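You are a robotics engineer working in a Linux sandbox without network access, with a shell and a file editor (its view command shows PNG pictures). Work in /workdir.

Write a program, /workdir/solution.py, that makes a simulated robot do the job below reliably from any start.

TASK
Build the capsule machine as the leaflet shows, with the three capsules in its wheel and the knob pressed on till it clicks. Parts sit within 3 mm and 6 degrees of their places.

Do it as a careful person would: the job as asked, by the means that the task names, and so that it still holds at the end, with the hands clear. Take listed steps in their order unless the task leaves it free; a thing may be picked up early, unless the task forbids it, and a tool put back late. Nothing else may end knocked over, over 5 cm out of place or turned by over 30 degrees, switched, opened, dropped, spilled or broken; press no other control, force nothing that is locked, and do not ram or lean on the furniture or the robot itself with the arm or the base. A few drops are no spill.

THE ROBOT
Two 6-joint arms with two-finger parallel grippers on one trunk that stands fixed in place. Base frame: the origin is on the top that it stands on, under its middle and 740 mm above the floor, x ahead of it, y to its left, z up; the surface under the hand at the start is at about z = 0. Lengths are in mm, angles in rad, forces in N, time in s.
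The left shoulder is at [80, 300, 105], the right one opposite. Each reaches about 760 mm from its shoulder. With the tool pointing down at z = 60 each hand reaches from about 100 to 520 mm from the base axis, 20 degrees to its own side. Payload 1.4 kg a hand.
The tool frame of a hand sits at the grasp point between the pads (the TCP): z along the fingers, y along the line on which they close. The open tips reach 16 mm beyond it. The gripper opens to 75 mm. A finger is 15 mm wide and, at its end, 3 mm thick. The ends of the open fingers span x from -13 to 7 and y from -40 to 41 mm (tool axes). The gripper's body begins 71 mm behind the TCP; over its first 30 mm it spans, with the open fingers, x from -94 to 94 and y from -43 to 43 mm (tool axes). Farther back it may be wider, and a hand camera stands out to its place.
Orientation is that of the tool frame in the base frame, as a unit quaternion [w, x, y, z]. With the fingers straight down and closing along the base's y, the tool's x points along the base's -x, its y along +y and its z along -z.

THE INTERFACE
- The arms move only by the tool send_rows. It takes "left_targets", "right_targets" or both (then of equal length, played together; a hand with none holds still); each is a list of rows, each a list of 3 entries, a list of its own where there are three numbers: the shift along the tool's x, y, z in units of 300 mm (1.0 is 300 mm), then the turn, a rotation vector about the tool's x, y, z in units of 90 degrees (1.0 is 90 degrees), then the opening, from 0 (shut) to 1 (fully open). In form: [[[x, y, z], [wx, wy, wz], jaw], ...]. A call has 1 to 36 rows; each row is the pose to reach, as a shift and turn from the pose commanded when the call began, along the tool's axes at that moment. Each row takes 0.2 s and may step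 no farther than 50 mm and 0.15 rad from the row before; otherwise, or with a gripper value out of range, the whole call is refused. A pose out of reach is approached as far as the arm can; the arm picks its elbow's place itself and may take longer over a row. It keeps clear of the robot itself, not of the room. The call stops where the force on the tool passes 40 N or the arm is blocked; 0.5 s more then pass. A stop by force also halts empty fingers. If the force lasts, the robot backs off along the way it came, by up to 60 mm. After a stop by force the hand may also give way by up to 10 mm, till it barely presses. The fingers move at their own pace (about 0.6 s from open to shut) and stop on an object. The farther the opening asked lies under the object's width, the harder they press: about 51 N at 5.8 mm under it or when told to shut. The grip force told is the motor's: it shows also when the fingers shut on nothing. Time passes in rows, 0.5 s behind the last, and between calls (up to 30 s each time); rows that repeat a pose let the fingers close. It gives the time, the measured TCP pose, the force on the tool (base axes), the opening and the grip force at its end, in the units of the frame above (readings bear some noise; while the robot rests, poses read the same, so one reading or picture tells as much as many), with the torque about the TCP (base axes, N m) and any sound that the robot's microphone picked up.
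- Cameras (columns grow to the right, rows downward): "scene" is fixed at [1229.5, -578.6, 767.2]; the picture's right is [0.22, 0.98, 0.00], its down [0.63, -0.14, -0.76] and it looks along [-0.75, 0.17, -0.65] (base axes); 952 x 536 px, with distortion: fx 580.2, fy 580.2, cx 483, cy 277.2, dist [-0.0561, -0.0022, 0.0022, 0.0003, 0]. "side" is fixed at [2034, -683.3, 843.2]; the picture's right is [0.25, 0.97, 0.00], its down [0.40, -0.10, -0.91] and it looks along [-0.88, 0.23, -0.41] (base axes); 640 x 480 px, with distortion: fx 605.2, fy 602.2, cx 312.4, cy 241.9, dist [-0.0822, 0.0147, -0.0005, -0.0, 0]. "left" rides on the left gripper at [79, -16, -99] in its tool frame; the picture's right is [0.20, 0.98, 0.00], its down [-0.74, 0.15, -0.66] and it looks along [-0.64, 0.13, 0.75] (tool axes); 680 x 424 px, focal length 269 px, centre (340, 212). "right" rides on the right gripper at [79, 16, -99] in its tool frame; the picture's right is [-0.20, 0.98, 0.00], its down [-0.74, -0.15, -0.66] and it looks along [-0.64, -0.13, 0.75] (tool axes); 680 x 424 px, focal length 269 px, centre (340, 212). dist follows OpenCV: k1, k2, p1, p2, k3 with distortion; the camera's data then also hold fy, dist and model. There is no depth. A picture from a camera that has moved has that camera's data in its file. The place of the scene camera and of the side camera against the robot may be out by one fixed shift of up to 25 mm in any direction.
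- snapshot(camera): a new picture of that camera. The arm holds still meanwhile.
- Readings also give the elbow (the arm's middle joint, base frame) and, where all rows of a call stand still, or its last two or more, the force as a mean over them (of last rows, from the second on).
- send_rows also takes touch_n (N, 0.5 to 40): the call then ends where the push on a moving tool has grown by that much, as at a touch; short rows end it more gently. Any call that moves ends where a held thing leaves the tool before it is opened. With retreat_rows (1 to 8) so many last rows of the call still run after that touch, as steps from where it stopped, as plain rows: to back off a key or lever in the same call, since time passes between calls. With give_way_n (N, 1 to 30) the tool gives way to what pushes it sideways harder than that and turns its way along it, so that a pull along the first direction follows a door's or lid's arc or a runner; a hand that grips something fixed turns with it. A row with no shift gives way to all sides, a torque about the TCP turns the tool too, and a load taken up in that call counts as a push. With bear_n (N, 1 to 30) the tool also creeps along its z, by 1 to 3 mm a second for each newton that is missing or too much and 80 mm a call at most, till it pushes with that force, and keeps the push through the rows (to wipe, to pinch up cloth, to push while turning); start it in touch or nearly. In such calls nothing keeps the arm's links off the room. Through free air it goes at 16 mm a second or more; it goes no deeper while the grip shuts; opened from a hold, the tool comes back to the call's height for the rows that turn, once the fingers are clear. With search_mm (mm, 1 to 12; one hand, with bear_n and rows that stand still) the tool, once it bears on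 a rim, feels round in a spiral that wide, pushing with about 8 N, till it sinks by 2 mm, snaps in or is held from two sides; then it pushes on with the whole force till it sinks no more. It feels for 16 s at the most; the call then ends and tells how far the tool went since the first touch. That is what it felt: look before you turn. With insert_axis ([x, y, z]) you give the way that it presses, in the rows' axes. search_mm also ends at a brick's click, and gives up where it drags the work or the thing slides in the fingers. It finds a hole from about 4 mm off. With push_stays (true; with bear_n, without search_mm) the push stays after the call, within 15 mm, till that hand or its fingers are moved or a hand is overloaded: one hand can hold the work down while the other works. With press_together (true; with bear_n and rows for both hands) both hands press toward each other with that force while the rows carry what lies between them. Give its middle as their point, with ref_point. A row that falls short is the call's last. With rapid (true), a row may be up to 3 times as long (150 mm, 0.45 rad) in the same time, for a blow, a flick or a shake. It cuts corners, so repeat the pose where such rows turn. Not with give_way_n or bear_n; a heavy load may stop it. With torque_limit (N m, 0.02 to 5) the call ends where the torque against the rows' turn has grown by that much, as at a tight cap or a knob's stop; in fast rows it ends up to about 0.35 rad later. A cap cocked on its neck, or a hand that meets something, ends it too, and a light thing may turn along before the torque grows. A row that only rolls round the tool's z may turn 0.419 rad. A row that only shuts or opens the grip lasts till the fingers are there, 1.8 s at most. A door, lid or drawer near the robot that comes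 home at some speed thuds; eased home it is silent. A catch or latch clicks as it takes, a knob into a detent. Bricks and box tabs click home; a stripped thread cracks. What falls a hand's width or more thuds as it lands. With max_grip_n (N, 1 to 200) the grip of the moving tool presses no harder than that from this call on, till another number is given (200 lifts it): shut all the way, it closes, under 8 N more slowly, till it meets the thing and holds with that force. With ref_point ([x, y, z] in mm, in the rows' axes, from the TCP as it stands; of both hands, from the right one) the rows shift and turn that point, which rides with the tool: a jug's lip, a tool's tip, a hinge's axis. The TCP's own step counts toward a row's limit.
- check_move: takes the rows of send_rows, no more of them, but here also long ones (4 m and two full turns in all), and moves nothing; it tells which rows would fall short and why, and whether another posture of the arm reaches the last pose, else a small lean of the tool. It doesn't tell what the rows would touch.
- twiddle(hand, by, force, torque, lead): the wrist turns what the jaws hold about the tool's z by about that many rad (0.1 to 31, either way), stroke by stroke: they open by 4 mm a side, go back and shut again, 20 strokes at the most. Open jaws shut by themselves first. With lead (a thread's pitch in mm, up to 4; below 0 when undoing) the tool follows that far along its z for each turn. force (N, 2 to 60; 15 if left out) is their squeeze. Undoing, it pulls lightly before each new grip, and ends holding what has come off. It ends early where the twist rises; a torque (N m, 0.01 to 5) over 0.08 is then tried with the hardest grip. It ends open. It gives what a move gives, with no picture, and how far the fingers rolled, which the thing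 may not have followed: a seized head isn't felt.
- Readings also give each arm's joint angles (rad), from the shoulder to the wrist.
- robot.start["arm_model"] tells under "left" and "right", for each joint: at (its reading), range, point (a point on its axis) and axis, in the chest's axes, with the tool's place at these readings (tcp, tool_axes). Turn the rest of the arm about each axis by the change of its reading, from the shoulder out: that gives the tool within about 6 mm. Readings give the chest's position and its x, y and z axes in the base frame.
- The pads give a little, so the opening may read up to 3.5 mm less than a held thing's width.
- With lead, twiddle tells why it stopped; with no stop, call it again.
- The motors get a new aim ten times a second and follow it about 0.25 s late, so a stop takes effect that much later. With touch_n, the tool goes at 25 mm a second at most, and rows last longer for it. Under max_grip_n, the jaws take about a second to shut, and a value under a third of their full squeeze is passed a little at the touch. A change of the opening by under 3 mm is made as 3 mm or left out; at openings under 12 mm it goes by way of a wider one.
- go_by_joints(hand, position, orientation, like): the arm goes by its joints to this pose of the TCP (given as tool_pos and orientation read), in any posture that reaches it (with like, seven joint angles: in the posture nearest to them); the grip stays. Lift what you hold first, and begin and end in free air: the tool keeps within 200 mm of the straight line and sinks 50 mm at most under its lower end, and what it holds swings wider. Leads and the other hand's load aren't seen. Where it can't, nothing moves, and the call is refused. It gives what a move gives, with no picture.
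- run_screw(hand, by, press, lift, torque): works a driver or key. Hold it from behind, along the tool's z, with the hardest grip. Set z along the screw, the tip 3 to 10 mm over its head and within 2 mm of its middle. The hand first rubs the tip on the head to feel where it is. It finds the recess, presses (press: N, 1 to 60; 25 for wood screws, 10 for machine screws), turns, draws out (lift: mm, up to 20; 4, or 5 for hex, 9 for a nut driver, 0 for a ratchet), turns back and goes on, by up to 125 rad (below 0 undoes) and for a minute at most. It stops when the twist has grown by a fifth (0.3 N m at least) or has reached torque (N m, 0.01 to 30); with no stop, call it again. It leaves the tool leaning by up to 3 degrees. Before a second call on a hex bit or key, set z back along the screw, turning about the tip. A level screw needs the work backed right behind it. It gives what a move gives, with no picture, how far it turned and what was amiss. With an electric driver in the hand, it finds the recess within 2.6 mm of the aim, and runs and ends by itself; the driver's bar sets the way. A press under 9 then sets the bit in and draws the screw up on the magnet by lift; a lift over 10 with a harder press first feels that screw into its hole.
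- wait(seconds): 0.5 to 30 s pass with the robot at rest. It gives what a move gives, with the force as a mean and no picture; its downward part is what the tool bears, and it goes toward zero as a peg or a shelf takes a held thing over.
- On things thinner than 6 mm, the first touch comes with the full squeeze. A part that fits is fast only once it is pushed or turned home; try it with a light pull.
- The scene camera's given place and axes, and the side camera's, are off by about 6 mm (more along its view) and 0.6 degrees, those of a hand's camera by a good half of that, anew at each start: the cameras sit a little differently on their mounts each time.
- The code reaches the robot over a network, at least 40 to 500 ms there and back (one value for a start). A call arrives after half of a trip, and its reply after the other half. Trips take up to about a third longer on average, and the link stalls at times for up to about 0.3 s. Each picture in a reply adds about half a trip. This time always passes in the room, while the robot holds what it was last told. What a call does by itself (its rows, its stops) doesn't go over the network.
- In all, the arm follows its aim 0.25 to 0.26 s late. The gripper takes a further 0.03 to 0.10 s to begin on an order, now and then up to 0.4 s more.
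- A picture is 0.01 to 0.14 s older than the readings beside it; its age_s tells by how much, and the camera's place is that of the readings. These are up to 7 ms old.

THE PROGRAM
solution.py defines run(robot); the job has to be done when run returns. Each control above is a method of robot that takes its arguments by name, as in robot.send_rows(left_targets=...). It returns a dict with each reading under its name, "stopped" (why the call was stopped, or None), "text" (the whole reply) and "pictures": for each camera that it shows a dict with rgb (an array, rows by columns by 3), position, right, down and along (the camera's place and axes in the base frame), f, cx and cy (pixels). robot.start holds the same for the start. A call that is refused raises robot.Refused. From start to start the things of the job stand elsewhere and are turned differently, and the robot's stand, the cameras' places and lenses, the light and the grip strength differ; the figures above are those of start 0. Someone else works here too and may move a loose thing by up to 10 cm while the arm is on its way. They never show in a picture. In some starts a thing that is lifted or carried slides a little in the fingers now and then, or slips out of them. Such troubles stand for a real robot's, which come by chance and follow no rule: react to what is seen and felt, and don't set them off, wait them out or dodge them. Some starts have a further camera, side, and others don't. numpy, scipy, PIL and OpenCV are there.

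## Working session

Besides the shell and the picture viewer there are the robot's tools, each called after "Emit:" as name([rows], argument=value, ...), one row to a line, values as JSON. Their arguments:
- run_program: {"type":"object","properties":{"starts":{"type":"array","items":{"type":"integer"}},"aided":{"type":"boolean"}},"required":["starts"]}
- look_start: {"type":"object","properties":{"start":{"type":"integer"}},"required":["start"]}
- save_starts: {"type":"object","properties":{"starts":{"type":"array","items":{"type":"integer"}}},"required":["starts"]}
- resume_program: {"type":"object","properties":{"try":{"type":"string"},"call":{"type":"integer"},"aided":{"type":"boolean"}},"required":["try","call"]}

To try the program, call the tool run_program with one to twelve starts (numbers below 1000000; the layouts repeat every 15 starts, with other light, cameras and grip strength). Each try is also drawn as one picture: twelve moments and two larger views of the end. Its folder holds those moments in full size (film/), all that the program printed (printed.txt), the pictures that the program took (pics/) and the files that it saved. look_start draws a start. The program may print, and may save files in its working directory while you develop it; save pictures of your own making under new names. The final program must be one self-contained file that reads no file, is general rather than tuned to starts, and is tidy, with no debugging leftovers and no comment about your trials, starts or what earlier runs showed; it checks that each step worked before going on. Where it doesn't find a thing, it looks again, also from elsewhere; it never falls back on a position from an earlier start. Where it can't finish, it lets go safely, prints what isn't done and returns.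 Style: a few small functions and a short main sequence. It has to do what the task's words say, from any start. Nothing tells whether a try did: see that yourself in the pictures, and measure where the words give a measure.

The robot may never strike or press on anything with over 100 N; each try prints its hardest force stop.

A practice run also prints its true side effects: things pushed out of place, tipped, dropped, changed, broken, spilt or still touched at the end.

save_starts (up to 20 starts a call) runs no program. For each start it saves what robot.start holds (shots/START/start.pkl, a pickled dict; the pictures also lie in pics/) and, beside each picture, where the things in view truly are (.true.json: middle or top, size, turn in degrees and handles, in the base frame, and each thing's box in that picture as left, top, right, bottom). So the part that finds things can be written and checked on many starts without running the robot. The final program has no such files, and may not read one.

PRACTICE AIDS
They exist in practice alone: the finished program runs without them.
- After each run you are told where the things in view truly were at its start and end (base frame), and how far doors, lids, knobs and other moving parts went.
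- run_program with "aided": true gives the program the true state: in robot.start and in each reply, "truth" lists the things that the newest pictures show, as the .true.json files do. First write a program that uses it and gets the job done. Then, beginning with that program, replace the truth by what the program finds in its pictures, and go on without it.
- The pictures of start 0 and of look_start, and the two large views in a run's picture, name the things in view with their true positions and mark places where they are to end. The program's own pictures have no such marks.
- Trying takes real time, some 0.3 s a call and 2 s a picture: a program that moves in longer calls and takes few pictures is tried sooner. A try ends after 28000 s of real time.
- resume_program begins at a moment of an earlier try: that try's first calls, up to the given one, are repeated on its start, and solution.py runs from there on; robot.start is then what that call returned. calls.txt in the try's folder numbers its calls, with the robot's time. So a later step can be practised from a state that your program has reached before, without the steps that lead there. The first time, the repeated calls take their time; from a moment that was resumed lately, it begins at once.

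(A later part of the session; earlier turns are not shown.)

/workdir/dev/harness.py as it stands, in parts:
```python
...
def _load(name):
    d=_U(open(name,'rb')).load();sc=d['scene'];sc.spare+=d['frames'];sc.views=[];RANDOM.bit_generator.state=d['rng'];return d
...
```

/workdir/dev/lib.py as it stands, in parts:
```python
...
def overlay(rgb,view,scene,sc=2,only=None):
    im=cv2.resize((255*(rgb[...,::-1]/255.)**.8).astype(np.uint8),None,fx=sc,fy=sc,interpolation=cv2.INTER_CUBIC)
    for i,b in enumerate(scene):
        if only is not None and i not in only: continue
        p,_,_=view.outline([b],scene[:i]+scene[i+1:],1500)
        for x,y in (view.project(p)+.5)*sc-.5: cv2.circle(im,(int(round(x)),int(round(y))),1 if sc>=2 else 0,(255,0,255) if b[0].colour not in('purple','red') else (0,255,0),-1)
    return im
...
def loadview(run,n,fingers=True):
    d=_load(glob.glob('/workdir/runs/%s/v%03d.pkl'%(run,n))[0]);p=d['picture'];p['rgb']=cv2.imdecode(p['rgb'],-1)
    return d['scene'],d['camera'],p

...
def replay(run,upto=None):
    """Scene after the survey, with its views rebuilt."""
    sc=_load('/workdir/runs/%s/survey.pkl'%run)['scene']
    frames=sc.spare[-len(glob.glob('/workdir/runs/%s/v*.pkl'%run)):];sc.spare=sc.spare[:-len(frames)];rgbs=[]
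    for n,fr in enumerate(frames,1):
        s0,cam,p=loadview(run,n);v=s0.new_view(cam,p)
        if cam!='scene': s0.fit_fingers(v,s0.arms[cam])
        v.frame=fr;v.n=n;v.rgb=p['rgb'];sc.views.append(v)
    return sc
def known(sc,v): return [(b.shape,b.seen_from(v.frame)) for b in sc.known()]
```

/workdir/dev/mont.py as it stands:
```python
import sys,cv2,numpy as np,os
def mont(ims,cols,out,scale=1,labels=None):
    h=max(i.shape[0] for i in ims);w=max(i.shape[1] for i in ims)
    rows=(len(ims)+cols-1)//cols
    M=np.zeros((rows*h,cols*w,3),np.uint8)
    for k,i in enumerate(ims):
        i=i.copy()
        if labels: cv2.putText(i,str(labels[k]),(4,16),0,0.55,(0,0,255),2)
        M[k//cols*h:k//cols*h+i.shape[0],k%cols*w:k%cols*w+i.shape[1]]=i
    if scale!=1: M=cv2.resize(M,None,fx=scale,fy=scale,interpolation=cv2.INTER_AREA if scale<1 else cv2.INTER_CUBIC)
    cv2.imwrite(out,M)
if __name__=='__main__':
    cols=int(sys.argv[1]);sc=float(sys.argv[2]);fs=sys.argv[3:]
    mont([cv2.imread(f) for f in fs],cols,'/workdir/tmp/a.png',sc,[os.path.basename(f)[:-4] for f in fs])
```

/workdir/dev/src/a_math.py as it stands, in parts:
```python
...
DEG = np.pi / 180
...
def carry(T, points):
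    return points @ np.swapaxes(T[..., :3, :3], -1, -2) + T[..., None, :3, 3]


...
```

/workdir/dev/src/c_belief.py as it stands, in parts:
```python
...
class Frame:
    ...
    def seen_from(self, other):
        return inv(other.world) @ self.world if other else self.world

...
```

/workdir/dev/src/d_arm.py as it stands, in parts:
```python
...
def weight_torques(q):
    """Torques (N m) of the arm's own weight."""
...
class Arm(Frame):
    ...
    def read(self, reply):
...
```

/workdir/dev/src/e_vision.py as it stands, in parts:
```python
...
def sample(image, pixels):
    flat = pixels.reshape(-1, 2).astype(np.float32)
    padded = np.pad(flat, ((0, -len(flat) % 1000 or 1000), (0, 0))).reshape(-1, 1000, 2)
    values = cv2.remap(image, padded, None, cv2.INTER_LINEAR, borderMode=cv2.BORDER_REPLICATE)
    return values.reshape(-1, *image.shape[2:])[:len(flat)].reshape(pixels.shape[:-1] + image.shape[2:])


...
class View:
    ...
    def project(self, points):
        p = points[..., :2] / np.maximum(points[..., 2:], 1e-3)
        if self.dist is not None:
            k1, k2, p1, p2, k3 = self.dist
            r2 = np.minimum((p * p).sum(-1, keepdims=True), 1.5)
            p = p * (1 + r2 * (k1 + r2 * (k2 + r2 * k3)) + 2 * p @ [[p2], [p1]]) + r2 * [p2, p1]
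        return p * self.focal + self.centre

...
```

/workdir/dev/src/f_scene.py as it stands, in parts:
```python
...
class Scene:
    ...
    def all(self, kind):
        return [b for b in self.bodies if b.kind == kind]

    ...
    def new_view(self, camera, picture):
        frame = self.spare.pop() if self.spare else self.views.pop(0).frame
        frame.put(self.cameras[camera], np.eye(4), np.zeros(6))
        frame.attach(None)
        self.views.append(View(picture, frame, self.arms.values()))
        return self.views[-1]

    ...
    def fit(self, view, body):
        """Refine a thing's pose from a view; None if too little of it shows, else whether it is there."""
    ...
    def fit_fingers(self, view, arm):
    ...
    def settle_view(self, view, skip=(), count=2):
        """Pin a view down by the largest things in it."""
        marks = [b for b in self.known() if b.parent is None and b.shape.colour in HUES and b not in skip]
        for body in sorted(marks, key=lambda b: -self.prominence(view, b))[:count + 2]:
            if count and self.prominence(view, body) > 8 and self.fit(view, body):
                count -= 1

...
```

```bash
cd /workdir; ls runs | tail -4; grep -v "move\|fit\|fingers\|view" runs/010_start0/log.txt | cut -c1-150 | head -90
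```

```text
009_start7
010_start0
010_start6
010_start9
[  1 c  0 t   0 cpu  1] find housing False 
[  1 c  0 t   0 cpu  2] find deck False 
[  1 c  0 t   0 cpu  3] find wheel False 
[  1 c  0 t   0 cpu  4] find lid False 
[  1 c  0 t   0 cpu  4] find leaflet False 
[  3 c  7 t  19 cpu  5] TROUBLE no place to look from for the right arm
[  4 c  8 t  19 cpu  5] TROUBLE no place to look from for the right arm
[  5 c 11 t  30 cpu  5] TROUBLE no place to look from for the left arm
[  6 c 12 t  30 cpu  6] TROUBLE no place to look from for the left arm
[  8 c 16 t  41 cpu 11] find housing False 
[  8 c 16 t  41 cpu 15] find deck False 
[  8 c 16 t  41 cpu 17] find wheel True 646.2 -586.0 0.0 0.0 0.0 111.3
[  8 c 16 t  41 cpu 18] find lid True 616.8 -319.9 0.0 0.0 0.0 44.1
[  8 c 16 t  41 cpu 20] find leaflet True 418.9 -640.2 0.0 0.0 0.0 136.3
[  8 c 16 t  41 cpu 21] find ramp True 211.3 58.7 0.0 0.0 0.0 54.6
[  8 c 16 t  41 cpu 22] find knob True 326.6 42.4 0.0 0.0 0.0 30.4
[  8 c 16 t  41 cpu 24] find cup True 451.6 -70.2 0.0 0.0 0.0 178.1
[  8 c 16 t  41 cpu 26] find capsule0 True 786.0 -552.1 0.0 0.0 0.0 33.5
[  8 c 16 t  41 cpu 27] find capsule1 True 785.0 -392.4 0.0 0.0 0.0 37.3
[  8 c 16 t  41 cpu 28] find capsule2 True 704.6 -483.1 0.0 0.0 0.0 41.5
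[  8 c 16 t  41 cpu 32] find rack True 279.1 -111.3 0.0 0.0 0.0 134.3
[  8 c 16 t  41 cpu 35] find post0 False 
[  9 c 21 t  90 cpu 37] find housing True 360.0 -283.4 0.0 0.0 0.0 128.5
[  9 c 21 t  90 cpu 38] find deck True 496.4 -460.1 0.0 0.0 0.0 142.2
[  9 c 21 t  90 cpu 42] find post0 False 
[ 10 c 25 t 110 cpu 46] find post0 False 
[ 11 c 28 t 122 cpu 49] find post0 True 123.0 -146.2 0.0 0.0 0.0 10.9
[ 11 c 28 t 122 cpu 53] find post1 False 
[ 12 c 33 t 149 cpu 54] find post1 True 133.3 40.6 0.0 0.0 0.0 31.9
[ 12 c 33 t 149 cpu 55] find post2 True 53.3 -99.4 0.0 0.0 0.0 38.0
[ 12 c 33 t 149 cpu 59] find post3 False 
[ 13 c 35 t 160 cpu 61] find post3 True 207.4 -12.3 0.0 0.0 0.0 -39.8
[ 13 c 39 t 179 cpu 61] LEAFLET right
[ 14 c 41 t 185 cpu 62] LEAFLET right
[ 15 c 42 t 185 cpu 62] ADVANCE cup
[ 16 c 43 t 185 cpu 62] PLAN cup right merit 44 tilt 8 grip [ 0.  1. 29.] to housing 0.0 -107.0 4.0 0.0 0.0 0.0
[ 20 c 66 t 226 cpu 63] GRASP off 0.8 0.7 3.2 -0.1 0.3 -0.0 -> 0.3 -0.0 3.6 0.0 0.2 -0.0 open 53.6 24.6
[ 20 c 67 t 230 cpu 63] TROUBLE the right arm was stopped: stopped in row 13 (right hand): the held thing left the tool; the commanded pose is now the
[ 20 c 70 t 237 cpu 63] ADVANCE cup
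[ 22 c 72 t 237 cpu 64] find cup True 453.4 -72.0 0.0 0.0 0.0 177.6
[ 22 c 72 t 237 cpu 64] PLAN cup right merit 44 tilt 8 grip [ 0.  1. 29.] to housing 0.0 -107.0 4.0 0.0 0.0 0.0
[ 26 c 92 t 269 cpu 65] GRASP off 0.4 0.8 0.1 -0.1 -0.1 -0.1 -> -1.6 0.1 -4.4 -0.0 -0.3 -0.1 open 53.4 21.0
[ 29 c 99 t 286 cpu 66]  WATCH cup -1.6 -2.1 17.3 -2.8 -1.8 1.8 | mouth 7
[ 31 c104 t 292 cpu 67]  WATCH cup -3.6 1.7 9.8 0.1 1.0 -0.5 | mouth 7
[ 33 c110 t 298 cpu 67] TROUBLE the cup does not show in the hand
[ 33 c110 t 298 cpu 67]  WATCH cup -0.3 -2.4 12.0 -0.5 0.3 0.1 | mouth 7
[ 33 c112 t 306 cpu 67] ADVANCE cup
[ 34 c113 t 306 cpu 68] PLAN cup right merit 49 tilt 9 grip [ 2.  1. 30.] to housing 0.0 -107.0 4.0 0.0 0.0 0.0
[ 36 c118 t 318 cpu 69]  WATCH cup 4.2 2.3 19.4 1.6 -1.8 -0.2 | mouth 7
[ 38 c124 t 325 cpu 70]  WATCH cup -0.7 -0.7 12.5 0.3 0.5 -0.1 | mouth 7
[ 38 c131 t 337 cpu 70]  SINK cup -0.3 -0.8 1.3 -0.1 0.1 -0.1 | mouth 7
[ 40 c133 t 337 cpu 70]  WATCH cup -0.7 -1.4 -0.1 -0.1 0.3 -0.1 | mouth 7
[ 42 c138 t 343 cpu 71]  RELEASE cup -0.7 -1.0 -0.7 1.4 0.2 -0.1 | mouth 7
[ 42 c138 t 343 cpu 71] ADVANCE ramp
[ 43 c139 t 343 cpu 71] PLAN ramp right merit 34 tilt 24 grip [ 0.  2. 25.] to housing 0.0 -45.0 7.0 0.0 0.0 0.0
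[ 47 c163 t 391 cpu 73] GRASP off -0.4 -0.7 -0.1 0.2 -0.1 -0.0 -> -0.9 -0.2 -0.1 0.2 -0.2 -0.1 open 43.2 50.4
[ 48 c167 t 407 cpu 73] TROUBLE no place to look from for the left arm
[ 48 c167 t 407 cpu 73] UNDER scene
[ 49 c171 t 423 cpu 74] UNDER left
[ 52 c178 t 444 cpu 77]  WATCH ramp -2.4 -11.8 30.0 -2.2 -2.1 0.3 | mouth 9
[ 54 c184 t 451 cpu 77]  WATCH ramp -1.1 -6.0 14.2 -1.3 0.1 -0.1 | mouth 9
[ 56 c190 t 457 cpu 78]  WATCH ramp -1.5 -3.2 13.7 -0.6 0.4 0.3 | mouth 9
[ 58 c196 t 463 cpu 78]  WATCH ramp 0.2 2.1 11.3 0.2 0.0 0.4 | mouth 9
[ 58 c202 t 473 cpu 78]  SINK ramp 1.0 1.6 0.6 0.8 -0.4 -0.0 | mouth 9
[ 60 c204 t 473 cpu 79] TROUBLE the ramp does not show in the hand
[ 60 c204 t 473 cpu 79]  WATCH ramp -0.0 1.2 1.6 0.6 -0.3 -0.1 | mouth 9
[ 60 c204 t 473 cpu 79] Traceback (most recent call last):
  File "solution.py", line 1666, in run
    try: globals().get('dev_run',_run)(robot)
         ~~~~~~~~~~~~~~~~~~~~~~~~~~~~~^^^^^^^
  File "solution.py", line 1587, in run
    build(rig, leaflet_steps(rig.scene.housing))
    ~~~~~^^^^^^^^^^^^^^^^^^^^^^^^^^^^^^^^^^^^^^^
  File "solution.py", line 1613, in new
    def new(*a,**k): return f(old,*a,**k)
                            ~^^^^^^^^^^^^
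  File "<string>", line 15, in _
  File "solution.py", line 1576, in build
    advance(rig, empty)
    ~~~~~~~^^^^^^^^^^^^
  File "solution.py", line 1613, in new
    def new(*a,**k): return f(old,*a,**k)
                            ~^^^^^^^^^^^^
  File "solution.py", line 1653, in _
    _dump('c%03d.pkl'%_S['calls'],rig.scene,S={k:_S[k] for k in('n','calls','clock')});log('ADVANCE',seats[0].kind);return old(rig,seats)
                                                                                                                           ~~~^^^^^^^^^^^
  File "solution.py", line 1568, in advance
    place(rig, plan.arm, plan.seat, plan.goal)
    ~~~~~^^^^^^^^^^^^^^^^^^^^^^^^^^^^^^^^^^^^^
  File "solution.py", line 1536, in place
```

```bash
cd /workdir; grep -h "LEAFLET\|UNDER" runs/010_start{6,9}/log.txt; cat > dev/show.py <<'E'
"""show.py run cols scale n[:x0,y0,w,h][o] ...  ('o' = overlay of the state before the next view)"""
exec(open('/workdir/dev/lib.py').read())
os.chdir('/workdir/tmp')
def after(run,n):
    sc,cam,p=loadview(run,n);v=sc.new_view(cam,p)
    try:
        d=_load('/workdir/runs/%s/v%03d.pkl'%(run,n+1));s2=d['scene'];v.frame=d['frames'][-1]
        held={a.hand:a.held for a in s2.arms.values()}
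        if np.allclose([a.q for a in sc.arms.values()],[a.q for a in s2.arms.values()],atol=1e-3): return s2,v,p['rgb']
    except Exception: pass
    sc,cam,p=loadview(run,n);v=sc.new_view(cam,p)
    if cam!='scene' and not sc.arms[cam].held: sc.fit_fingers(v,sc.arms[cam])
    H=[a.held for a in sc.arms.values() if a.held];sc.settle_view(v,H)
    for b in H: sc.fit(v,b)
    return sc,v,p['rgb']
if __name__=='__main__':
    run,cols,scale=sys.argv[1],int(sys.argv[2]),float(sys.argv[3]);ims=[];lab=[]
    for a in sys.argv[4:]:
        if a.startswith('0') and '_' in a: run=a;continue
        o=a.endswith('o');a=a.rstrip('o');n=int(a.split(':')[0])
        if o: sc,v,rgb=after(run,n);K=known(sc,v);im=overlay(rgb,v,K+v.hands,scale,range(len(K))) if 1 else 0
        else: rgb=loadview(run,n)[2]['rgb'];im=cv2.resize((255*(rgb[...,::-1]/255.)**.8).astype(np.uint8),None,fx=scale,fy=scale,interpolation=cv2.INTER_CUBIC if scale>1 else cv2.INTER_AREA)
        if ':' in a: x,y,w,h=[int(int(k)*scale) for k in a.split(':')[1].split(',')];im=im[y:y+h,x:x+w]
        ims.append(im);lab.append(n)
    mont(ims,cols,'/workdir/tmp/a.png',1,lab)
E
sed -i 's/        p,_,_=view.outline(\[b\],scene\[:i\]+scene\[i+1:\],1500)/        try: p,_,_=view.outline([b],scene[:i]+scene[i+1:],1500)\n        except ValueError: continue/' dev/lib.py
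python dev/show.py 010_start0 2 1 14 15 50 59
```

```text
[ 11 c 33 t 110 cpu 19] LEAFLET right
[ 12 c 35 t 114 cpu 20] LEAFLET right
[ 44 c146 t 267 cpu 28] UNDER left
[ 45 c149 t 274 cpu 29] UNDER left
[ 15 c 48 t 166 cpu 35] LEAFLET right
[ 16 c 51 t 176 cpu 35] LEAFLET right
```

View /workdir/tmp/a.png

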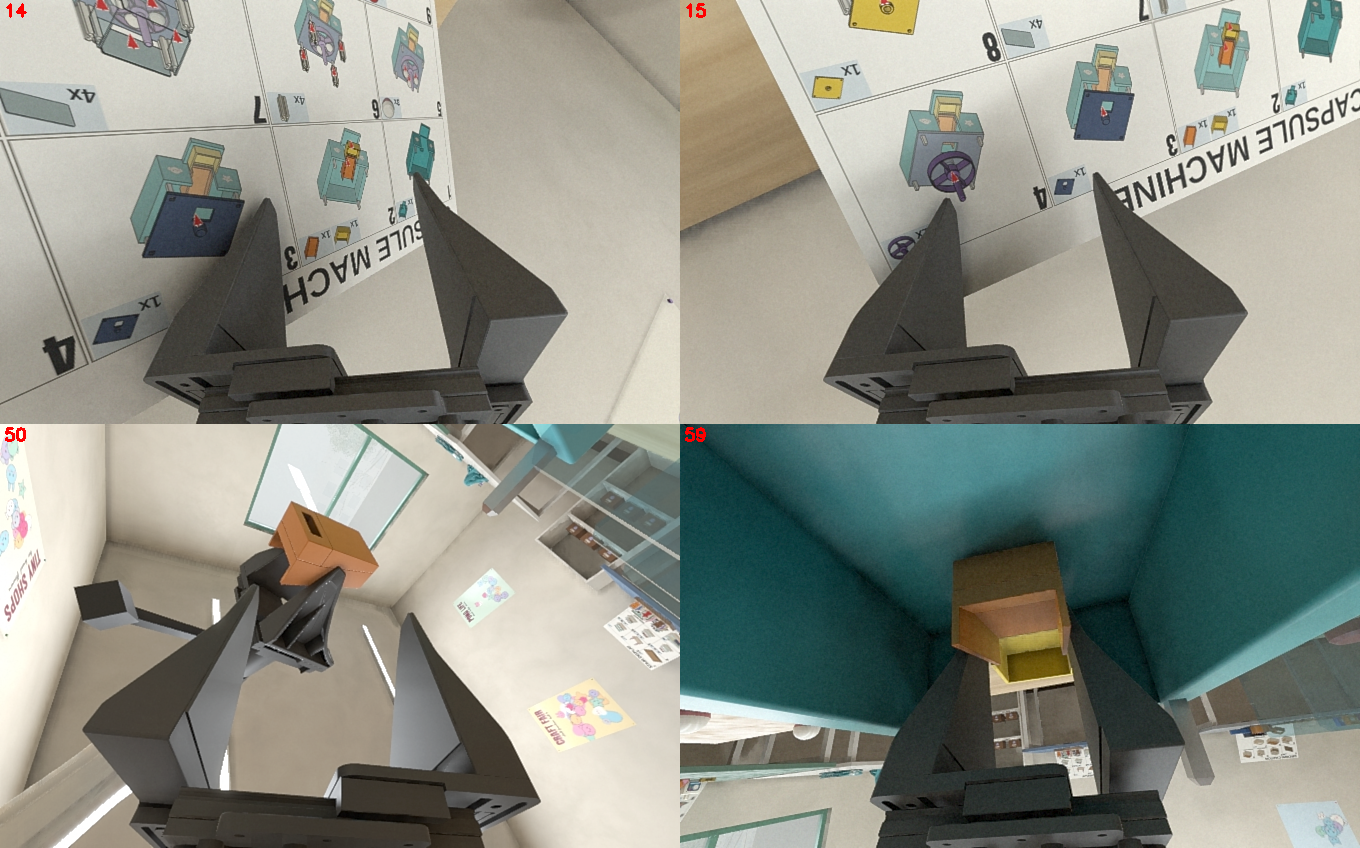

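```bash
cd /workdir; cat > dev/t11.py <<'E'
exec(open('/workdir/dev/show.py').read().split("if __name__")[0])
def rect(v,rgb,T,xs,ys,z,k=4):
    P=np.array([[x,y,z] for y in np.arange(ys[1],ys[0],-1/k) for x in np.arange(xs[0],xs[1],1/k)]);px=v.project(carry(T,P))
    im=sample(np.ascontiguousarray(rgb[...,::-1]),px).reshape(-1,int((xs[1]-xs[0])*k),3).copy()
    im=(255*(im/255.)**.7).astype(np.uint8)
    for x in range(-100,101,10):
        cv2.line(im,(int((x-xs[0])*k),0),(int((x-xs[0])*k),6+6*(x==0)),(255,255,255),1);cv2.line(im,(0,int((ys[1]-x)*k)),(6+6*(x==0),int((ys[1]-x)*k)),(255,255,255),1)
    return im
if __name__=='__main__':
    ims=[]
    for run,n in (('010_start0',50),('010_start6',45),('010_start6',46)):
        sc,v,rgb=after(run,n);b=sc.all('ramp')[0];ims.append(rect(v,rgb,b.seen_from(v.frame),(-40,40),(-45,45),0))
    for run,n,c in (('010_start0',14,(340,165)),('010_start0',14,(190,195)),('010_start0',15,(540,60))):
        rgb=loadview(run,n)[2]['rgb'];im=cv2.getRectSubPix(np.ascontiguousarray(rgb[...,::-1]),(107,120),c);ims.append(cv2.resize(im[::-1,::-1],None,fx=3,fy=3,interpolation=cv2.INTER_CUBIC))
    mont(ims,3,'/workdir/tmp/a.png')
E
python dev/t11.py
```

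```text
(no output)
```

View /workdir/tmp/a.png

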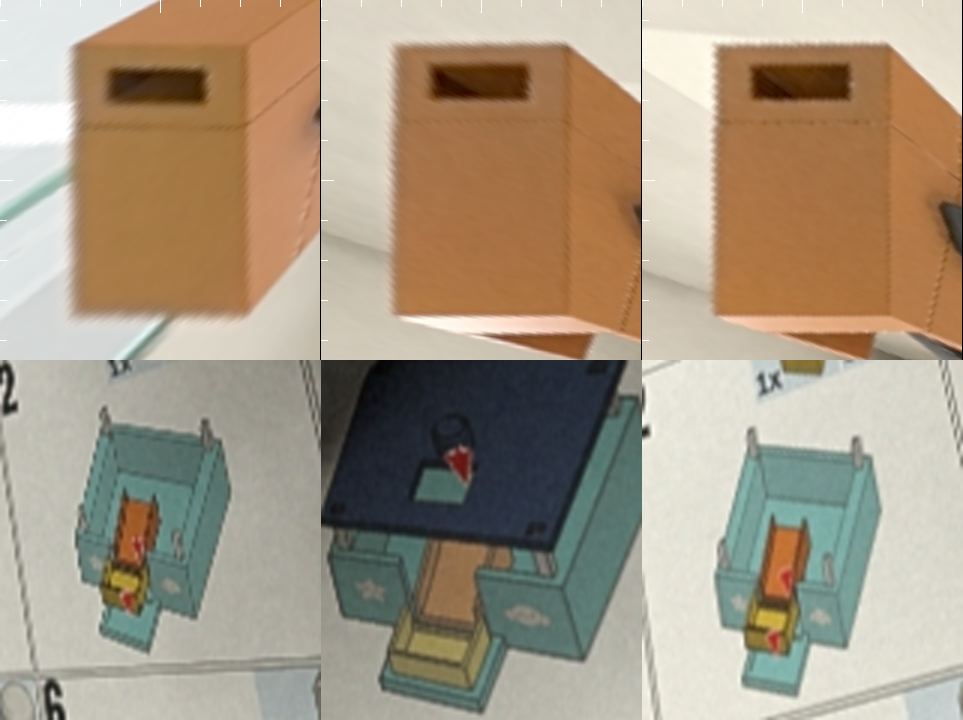

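```bash
cd /workdir; for s in 6 9; do grep -v "move\|fit\|fingers\|view\|find\|ADVANCE\|^  \|^$" runs/010_start$s/log.txt | cut -c1-120 | sed 's/ cpu *[0-9]*//' | awk '!/WATCH/ || n++%3==0' | head -48; done
```

```text
[ 11 c 33 t 110] LEAFLET right
[ 12 c 35 t 114] LEAFLET right
[ 14 c 37 t 114] PLAN cup right merit 41 tilt 8 grip [ 0.  1. 29.] to housing 0.0 -107.0 4.0 0.0 0.0 0.0
[ 18 c 55 t 142] GRASP off 0.4 -0.9 -0.3 0.1 -0.0 0.2 -> 1.1 0.0 0.3 0.0 -0.1 0.0 open 53.4 24.3
[ 21 c 62 t 159]  WATCH cup -0.6 -1.0 26.6 -0.7 1.1 -0.2 | mouth 7
[ 23 c 74 t 171]  SINK cup 1.4 -0.2 -0.5 0.1 -0.2 0.1 | mouth 7
[ 27 c 81 t 175]  RELEASE cup -0.5 0.0 0.3 0.7 0.0 0.0 | mouth 7
[ 28 c 82 t 175] PLAN ramp right merit 31 tilt 0 grip [ 0.  0. 26.] to table 223.6 68.4 0.0 0.0 0.0 150.0
[ 32 c 99 t 201] GRASP off -0.3 0.6 0.5 0.0 0.2 -0.1 -> -0.1 0.1 0.5 -0.1 -0.0 -0.1 open 43.2 51.1
[ 34 c103 t 208]  WATCH ramp -2.4 1.0 24.8 0.1 -0.1 0.3 | mouth 10
[ 36 c117 t 222]  SINK ramp 0.6 0.4 0.6 -0.1 0.0 0.1 | mouth 10
[ 37 c118 t 222]  WATCH ramp 0.6 0.4 0.7 -0.2 0.0 0.1 | mouth 10
[ 38 c122 t 227]  RELEASE ramp -0.5 -0.9 0.0 0.0 0.0 -0.6 | mouth 10
[ 39 c123 t 227] PLAN ramp right merit 39 tilt 24 grip [ 0.  2. 25.] to housing 0.0 -45.0 7.0 0.0 0.0 0.0
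[ 43 c139 t 245] GRASP off -0.3 0.5 -0.2 -0.0 0.0 -0.1 -> 0.1 -0.1 -0.2 0.1 0.1 -0.0 open 43.2 51.2
[ 44 c146 t 267] UNDER left
[ 45 c149 t 274] UNDER left
[ 50 c167 t 310]  SINK ramp 0.2 -0.0 0.9 -0.1 0.1 -0.0 | mouth 9
[ 52 c169 t 310]  WATCH ramp 0.2 -0.2 1.5 -0.3 -0.1 0.0 | mouth 9
[ 54 c174 t 316]  RELEASE ramp 0.2 -0.0 2.0 -1.1 -0.1 0.1 | mouth 9
[ 55 c175 t 316] PLAN deck right merit 53 tilt 16 grip [ 1.  1. 25.] to housing 0.0 0.0 69.5 0.0 0.0 0.0
[ 59 c196 t 342] GRASP off -2.0 -0.5 -3.6 0.0 -0.2 0.0 -> -2.2 -0.1 -1.8 0.1 -0.5 0.0 open 22.8 51.0
[ 66 c214 t 364]  WATCH deck 0.4 -0.5 43.3 -0.2 -0.1 0.1 | mouth 38
[ 66 c223 t 376]  SINK deck 0.9 -0.3 2.7 -0.2 0.1 0.1 | mouth 38
[ 72 c234 t 383]  WATCH deck 0.4 -0.3 42.7 -0.0 0.0 -0.0 | mouth 38
[ 72 c239 t 392]  SINK deck 0.1 0.3 2.8 0.2 -0.1 -0.0 | mouth 38
[ 76 c253 t 407]  SINK deck 1.2 -0.7 2.6 -0.1 0.2 0.1 | mouth 38
[ 78 c255 t 407]  WATCH deck 0.1 -0.2 2.3 -0.1 0.1 -0.1 | mouth 38
[ 82 c273 t 427]  SINK deck -0.9 1.0 2.4 0.1 -0.0 -0.0 | mouth 38
[ 84 c275 t 427]  WATCH deck -0.3 0.9 2.6 -0.0 -0.0 0.3 | mouth 38
[ 90 c289 t 438]  WATCH deck 0.1 0.8 42.8 -0.1 0.0 0.0 | mouth 38
[ 90 c294 t 446]  SINK deck -0.1 1.2 3.1 -0.2 0.1 0.0 | mouth 38
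[ 96 c305 t 454]  WATCH deck 0.1 -0.3 42.2 0.2 -0.3 -0.3 | mouth 38
[ 96 c314 t 466]  SINK deck -0.9 -0.4 2.9 -0.0 -0.0 -0.2 | mouth 38
[ 98 c317 t 470] TROUBLE the deck does not go in
[ 99 c320 t 474] PLAN deck right merit 57 tilt 16 grip [ 0. -0. 26.] to housing 0.0 0.0 69.5 0.0 0.0 0.0
[103 c329 t 484]  WATCH deck 0.9 -0.6 42.3 -0.0 0.3 0.1 | mouth 38
[103 c338 t 494]  SINK deck -0.2 -0.2 2.6 -0.2 0.2 0.0 | mouth 38
[109 c349 t 503]  WATCH deck 1.0 0.8 40.2 0.3 -0.2 0.0 | mouth 38
[111 c360 t 516]  SINK deck 0.4 -0.2 2.9 -0.3 0.1 -0.1 | mouth 38
[115 c365 t 520]  WATCH deck 1.2 0.8 43.2 0.0 -0.0 -0.1 | mouth 38
[119 c378 t 533]  SINK deck -0.5 -0.7 2.9 -0.4 0.2 -0.3 | mouth 38
[121 c380 t 533]  WATCH deck -0.4 0.0 2.6 -0.1 0.2 -0.0 | mouth 38
[123 c391 t 546]  SINK deck -1.0 -0.0 3.4 -0.2 0.0 -0.2 | mouth 38
[127 c396 t 550]  WATCH deck -0.3 0.3 43.4 -0.0 0.1 0.1 | mouth 38
[127 c403 t 560]  SINK deck -0.7 0.3 4.0 -0.4 0.2 -0.5 | mouth 38
[131 c418 t 576]  SINK deck -0.3 -0.1 2.4 0.0 0.0 -0.1 | mouth 38
[133 c420 t 576]  WATCH deck 0.0 -0.4 2.3 -0.0 0.1 0.0 | mouth 38
[ 15 c 48 t 166] LEAFLET right
[ 16 c 51 t 176] LEAFLET right
[ 18 c 53 t 176] PLAN cup right merit 37 tilt 8 grip [-0. -1. 29.] to table -140.4 47.6 0.0 0.0 0.0 -60.0
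[ 22 c 70 t 200] GRASP off -1.0 0.2 0.2 -0.1 -0.2 0.0 -> -1.6 0.2 0.1 -0.2 -0.4 0.0 open 53.5 21.3
[ 24 c 76 t 220] TROUBLE the cup does not show in the hand
[ 24 c 76 t 220]  WATCH cup 35.9 -70.9 493.4 -6.9 75.6 14.2 | mouth 10
[ 25 c 81 t 230] PLAN cup right merit 37 tilt 7 grip [-0.  0. 30.] to table -140.4 47.6 0.0 0.0 0.0 -60.0
[ 26 c 86 t 240] TROUBLE the cup does not show in the hand
[ 26 c 87 t 245] TROUBLE the right arm was stopped: stopped in row 19 (right hand): the arm was blocked (forearm 
[ 26 c 87 t 245] Traceback (most recent call last):
<run_path>.Trouble: the cup does not show in the hand
During handling of the above exception, another exception occurred:
Traceback (most recent call last):
<run_path>.Trouble: the right arm was stopped: stopped in row 19 (right hand): the arm was blocked (forearm on something
[ 26 c 87 t 245] END rss 270
```

```bash
cd /workdir; grep -A22 "GRASP" runs/010_start9/log.txt | cut -c1-220 | sed 's/ cpu *[0-9]*//' | head -30; grep -B3 -A12 "GRASP" runs/010_start0/log.txt | cut -c1-200 | sed 's/ cpu *[0-9]*//' | grep -v finger | sed -n 1,45p
```

```text
[ 22 c 70 t 200] GRASP off -1.0 0.2 0.2 -0.1 -0.2 0.0 -> -1.6 0.2 0.1 -0.2 -0.4 0.0 open 53.5 21.3
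[ 22 c 71 t 203]    move r 45 to [ 460. -187.   74.] miss [-0.6 -0.1 -1. ] [ 0.   0.4 -0.3  0.4  0.   0. ] F [ 0. -1. -2.] open 53.5
[ 23 c 72 t 203] view right
[ 23 c 72 t 203]    fit v23 lid True q0.72 n239 s1.1 | 0.3 -0.1 0.5 0.0 -0.2 -0.1
[ 23 c 72 t 203]    fit v23 deck True q0.51 n243 s0.5 | -0.1 0.1 0.0 -0.0 -0.0 0.0
[ 23 c 72 t 203]    fit v23 cup True q0.74 n253 s1.1 | 0.3 0.7 -1.1 1.0 -0.6 -0.0
[ 23 c 75 t 220]    move r 644 to [-140.   48.   56.] miss [-23.2 -88.2 444.6] [  2.4 -42.4 -17.9 -14.5 -14.7  -2. ] F [-0.  1.  1.] open 54.3
[ 24 c 76 t 220] view right
[ 24 c 76 t 220]    fit v24 cup False q0.51 n292 s3.2 | -0.0 -0.0 0.0 -0.0 0.0 0.0
[ 24 c 76 t 220] TROUBLE the cup does not show in the hand
[ 24 c 76 t 220]  WATCH cup 35.9 -70.9 493.4 -6.9 75.6 14.2 | mouth 10
[ 24 c 79 t 227]    move r 40 to [-164.  -40.  541.] miss [  93.2 -127.6   25.1] [-56.8 -39.6  51.4 -56.2 -59.7  33.1] F [-1.  2.  1.] open 54.3
[ 24 c 80 t 230]    move l 40 to [336. 361. 398.] miss [-0.1  0.8  1.7] [-0.3 -0.5  0.6 -0.8 -0.8  0. ] F [-0.  1. -5.] open 75.1
[ 24 c 80 t 230] ADVANCE cup
[ 25 c 81 t 230] view scene
[ 25 c 81 t 230]    fit v25 housing True q0.79 n349 s0.6 | 0.1 0.0 -0.1 -0.0 -0.0 -0.0
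[ 25 c 81 t 230]    fit v25 lid True q0.78 n294 s1.1 | -0.1 0.0 -0.1 0.0 -0.0 0.0
[ 25 c 81 t 230]    fit v25 deck True q0.68 n309 s0.9 | 0.0 -0.0 -0.0 -0.0 0.0 0.0
[ 25 c 81 t 230]    fit v25 wheel True q0.70 n376 s1.0 | 0.1 -0.1 0.0 0.0 -0.0 0.0
[ 25 c 81 t 230]    fit v25 lid True q0.78 n294 s1.0 | -0.1 0.0 -0.1 0.0 -0.0 0.0
[ 25 c 81 t 230]    fit v25 ramp True q0.80 n134 s0.8 | 0.1 0.0 -0.1 -0.0 0.0 -0.0
[ 25 c 81 t 230]    fit v25 knob True q0.88 n40 s0.3 | 0.0 0.0 0.0 0.0 0.0 -0.0
[ 25 c 81 t 230]    fit v25 capsule0 True q0.87 n49 s0.3 | -0.0 -0.0 -0.1 -0.0 0.0 -0.0
[ 20 c 63 t 221]    move r 5 to [448. -67.  29.] miss [-4.2 -2.5 -3.6] [-0.  -0.2  1.1  0.  -0.2  0.1] F [-2. -1.  0.] open 75.0
[ 20 c 64 t 222]    move r 6 to [448. -67.  29.] miss [-0.5 -0.8  1.1] [-0.   0.  -0.3  0.5  0.  -0. ] F [-5. -2. -0.] open 75.0
[ 20 c 65 t 224]    move r 2 to [448. -67.  29.] miss [-0.5 -0.3 -3.3] [ 0.1  0.1  0.5 -0.5  0.2  0.1] F [ 0. -0.  0.] open 75.0
[ 20 c 66 t 226] GRASP off 0.8 0.7 3.2 -0.1 0.3 -0.0 -> 0.3 -0.0 3.6 0.0 0.2 -0.0 open 53.6 24.6
[ 20 c 67 t 230] TROUBLE the right arm was stopped: stopped in row 13 (right hand): the held thing left the tool; the commanded pose is now the measured one
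[ 20 c 69 t 234]    move r 40 to [449. -67. 111.] miss [11.5  2.5  1.8] [-0.5 -0.1 -0.2 -2.5  0.2 -0.1] F [-5. -4. -3.] open 0.0
[ 20 c 70 t 237]    move l 40 to [327. 357. 400.] miss [0.8 0.3 0.1] [ 0.1 -0.7  1.3 -1.3  0.1 -0. ] F [-1. -2. -4.] open 75.0
[ 20 c 70 t 237] ADVANCE cup
[ 21 c 71 t 237] view scene
[ 21 c 71 t 237]    fit v21 housing True q0.74 n348 s1.0 | 0.1 0.1 -0.0 -0.0 0.0 0.0
[ 21 c 71 t 237]    fit v21 lid True q0.85 n294 s0.4 | 0.0 0.0 0.0 0.0 -0.0 -0.0
[ 21 c 71 t 237]    fit v21 deck True q0.65 n335 s1.1 | -0.1 -0.1 0.0 -0.0 0.0 0.0
[ 21 c 71 t 237]    fit v21 wheel True q0.69 n382 s0.7 | 0.0 -0.0 0.1 -0.0 -0.0 0.0
[ 21 c 71 t 237]    fit v21 lid True q0.85 n294 s0.4 | 0.0 0.0 0.0 0.0 -0.0 -0.0
[ 21 c 71 t 237]    fit v21 ramp None q0.00 n10 s0.0 | 0.0 0.0 0.0 0.0 0.0 -0.0
[ 21 c 71 t 237]    fit v21 knob None q0.82 n18 s0.5 | 0.0 0.0 0.0 0.0 0.0 -0.0
--
[ 26 c 90 t 265]    fit v26 knob True q0.79 n55 s2.4 | 0.0 0.8 0.8 0.3 -0.1 0.0
[ 26 c 90 t 265]    fit v26 cup True q0.65 n248 s2.9 | -0.7 0.0 1.5 0.2 0.3 0.1
[ 26 c 91 t 267]    move r 5 to [451. -73.  29.] miss [-0.8 -0.4 -0.3] [-0.  -0.2  0.4 -0.1 -0.1 -0.2] F [ 1.  0. -2.] open 72.9
[ 26 c 92 t 269] GRASP off 0.4 0.8 0.1 -0.1 -0.1 -0.1 -> -1.6 0.1 -4.4 -0.0 -0.3 -0.1 open 53.4 21.0
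[ 26 c 93 t 272]    move r 45 to [451. -71.  79.] miss [-3.1 -1.4  1. ] [ 0.  -1.2  1.8 -0.7 -0.1 -0.1] F [-4. -3. -2.] open 53.4
[ 27 c 94 t 272] view right
[ 27 c 94 t 272]    fit v27 ramp True q0.78 n193 s3.0 | -1.2 1.8 -1.1 0.0 0.4 0.0
[ 27 c 94 t 272]    fit v27 knob True q0.84 n80 s2.9 | 0.4 -0.7 0.9 0.1 -0.2 0.1
[ 27 c 94 t 272]    fit v27 cup True q0.68 n228 s2.0 | -0.4 -0.7 2.4 2.5 0.3 -0.2
[ 27 c 95 t 279]    move r 149 to [ 434. -218.   59.] miss [ 2.8  0.7 -4.1] [-0.5  1.1 -0.6 -0.1 -1.3 -0.4] F [3. 1. 1.] open 53.4
[ 27 c 97 t 286]    move l 515 to [382. -87. 144.] miss [-0.7 -7.1  5.8] [-0.6  0.7 -2.2  0.5  0.  -0.6] F [-2.  4. -1.] open 75.0
[ 28 c 98 t 286] view right
[ 28 c 98 t 286]    fit v28 housing True q0.60 n197 s4.1 | 3.0 -1.6 3.7 -0.2 0.1 -0.7
[ 28 c 98 t 286]    fit v28 lid True q0.62 n185 s5.1 | -1.8 -0.3 -2.8 0.3 0.6 -0.3
[ 28 c 98 t 286]    fit v28 cup False q0.46 n234 s0.2 | 0.0 0.0 -0.0 0.0 -0.0 -0.0
[ 29 c 99 t 286] view left
--
[ 47 c160 t 386]    fit v47 ramp True q0.74 n199 s1.6 | -0.4 0.7 0.3 0.0 0.0 0.1
[ 47 c161 t 388]    move r 2 to [214.  73.  26.] miss [0.1 2.  0.4] [-0.   0.  -0.2 -0.3 -0.2 -0.1] F [ 0. -2.  0.] open 65.3
[ 47 c162 t 389]    move r 2 to [214.  73.  26.] miss [-0.1 -0.7  0.2] [-0.   0.  -0.1  0.2  0.   0. ] F [ 0. -0.  1.] open 65.3
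[ 47 c163 t 391] GRASP off -0.4 -0.7 -0.1 0.2 -0.1 -0.0 -> -0.9 -0.2 -0.1 0.2 -0.2 -0.1 open 43.2 50.4
[ 47 c164 t 395]    move r 45 to [214.  72.  71.] miss [-1.5 -5.7 -1.1] [ 0.1 -1.1  2.  -0.6  0.3 -0. ] F [ 2.  1. -3.] open 43.2
[ 48 c165 t 395] view right
[ 48 c165 t 395]    fit v48 housing True q0.52 n94 s1.2 | -2.0 -0.7 2.5 0.1 0.3 0.2
[ 48 c165 t 395]    fit v48 lid True q0.70 n93 s1.5 | 0.0 0.3 -0.9 0.1 0.0 -0.0
[ 48 c165 t 395]    fit v48 ramp True q0.78 n181 s0.6 | -0.4 0.4 -0.5 0.2 0.1 0.2
[ 48 c167 t 407]    move r 393 to [ 389. -258.  204.] miss [-11.8  -1.3  -2.3] [-2.4 -2.7  3.6 -0.4 -4.8 -1.8] F [2. 0. 1.] open 43.2
[ 48 c167 t 407] TROUBLE no place to look from for the left arm
```

```bash
cd /workdir; cat > dev/t12.py <<'E'
exec(open('/workdir/dev/lib.py').read())
import matplotlib;matplotlib.use('Agg');import matplotlib.pyplot as plt
fig,ax=plt.subplots(len(sys.argv)-1,6,figsize=(15,2.6*(len(sys.argv)-1)))
for r,run in enumerate(sys.argv[1:]):
    R=[];last=None
    for f in sorted(glob.glob('/workdir/runs/%s/v*.pkl'%run)):
        a=_load(f)['scene'].arms['right']
        if a.command is None or (last is not None and np.allclose(last,a.command)): continue
        last=a.command;R.append([(a.command-a.q)/DEG,a.way,weight_torques(a.q),a.sag/DEG,a.band/DEG,np.full(6,a.held is not None)])
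    R=np.array(R);print(run,'sag',R[-1,3],'band',R[-1,4])
    for j in range(6):
        ax[r,j].scatter(R[:,2,j] if j in(1,2,3,4) else np.arange(len(R)),R[:,0,j],c=R[:,1,j],cmap='coolwarm',s=8+20*R[:,5,j]);ax[r,j].set_ylim(-3,3);ax[r,j].grid()
plt.tight_layout();plt.savefig('/workdir/tmp/a.png',dpi=90)
E
python dev/t12.py 010_start0 010_start6 010_start9
```

```text
Traceback (most recent call last):
  File "/workdir/dev/t12.py", line 2, in <module>
    import matplotlib;matplotlib.use('Agg');import matplotlib.pyplot as plt
    ^^^^^^^^^^^^^^^^^
ModuleNotFoundError: No module named 'matplotlib'
```

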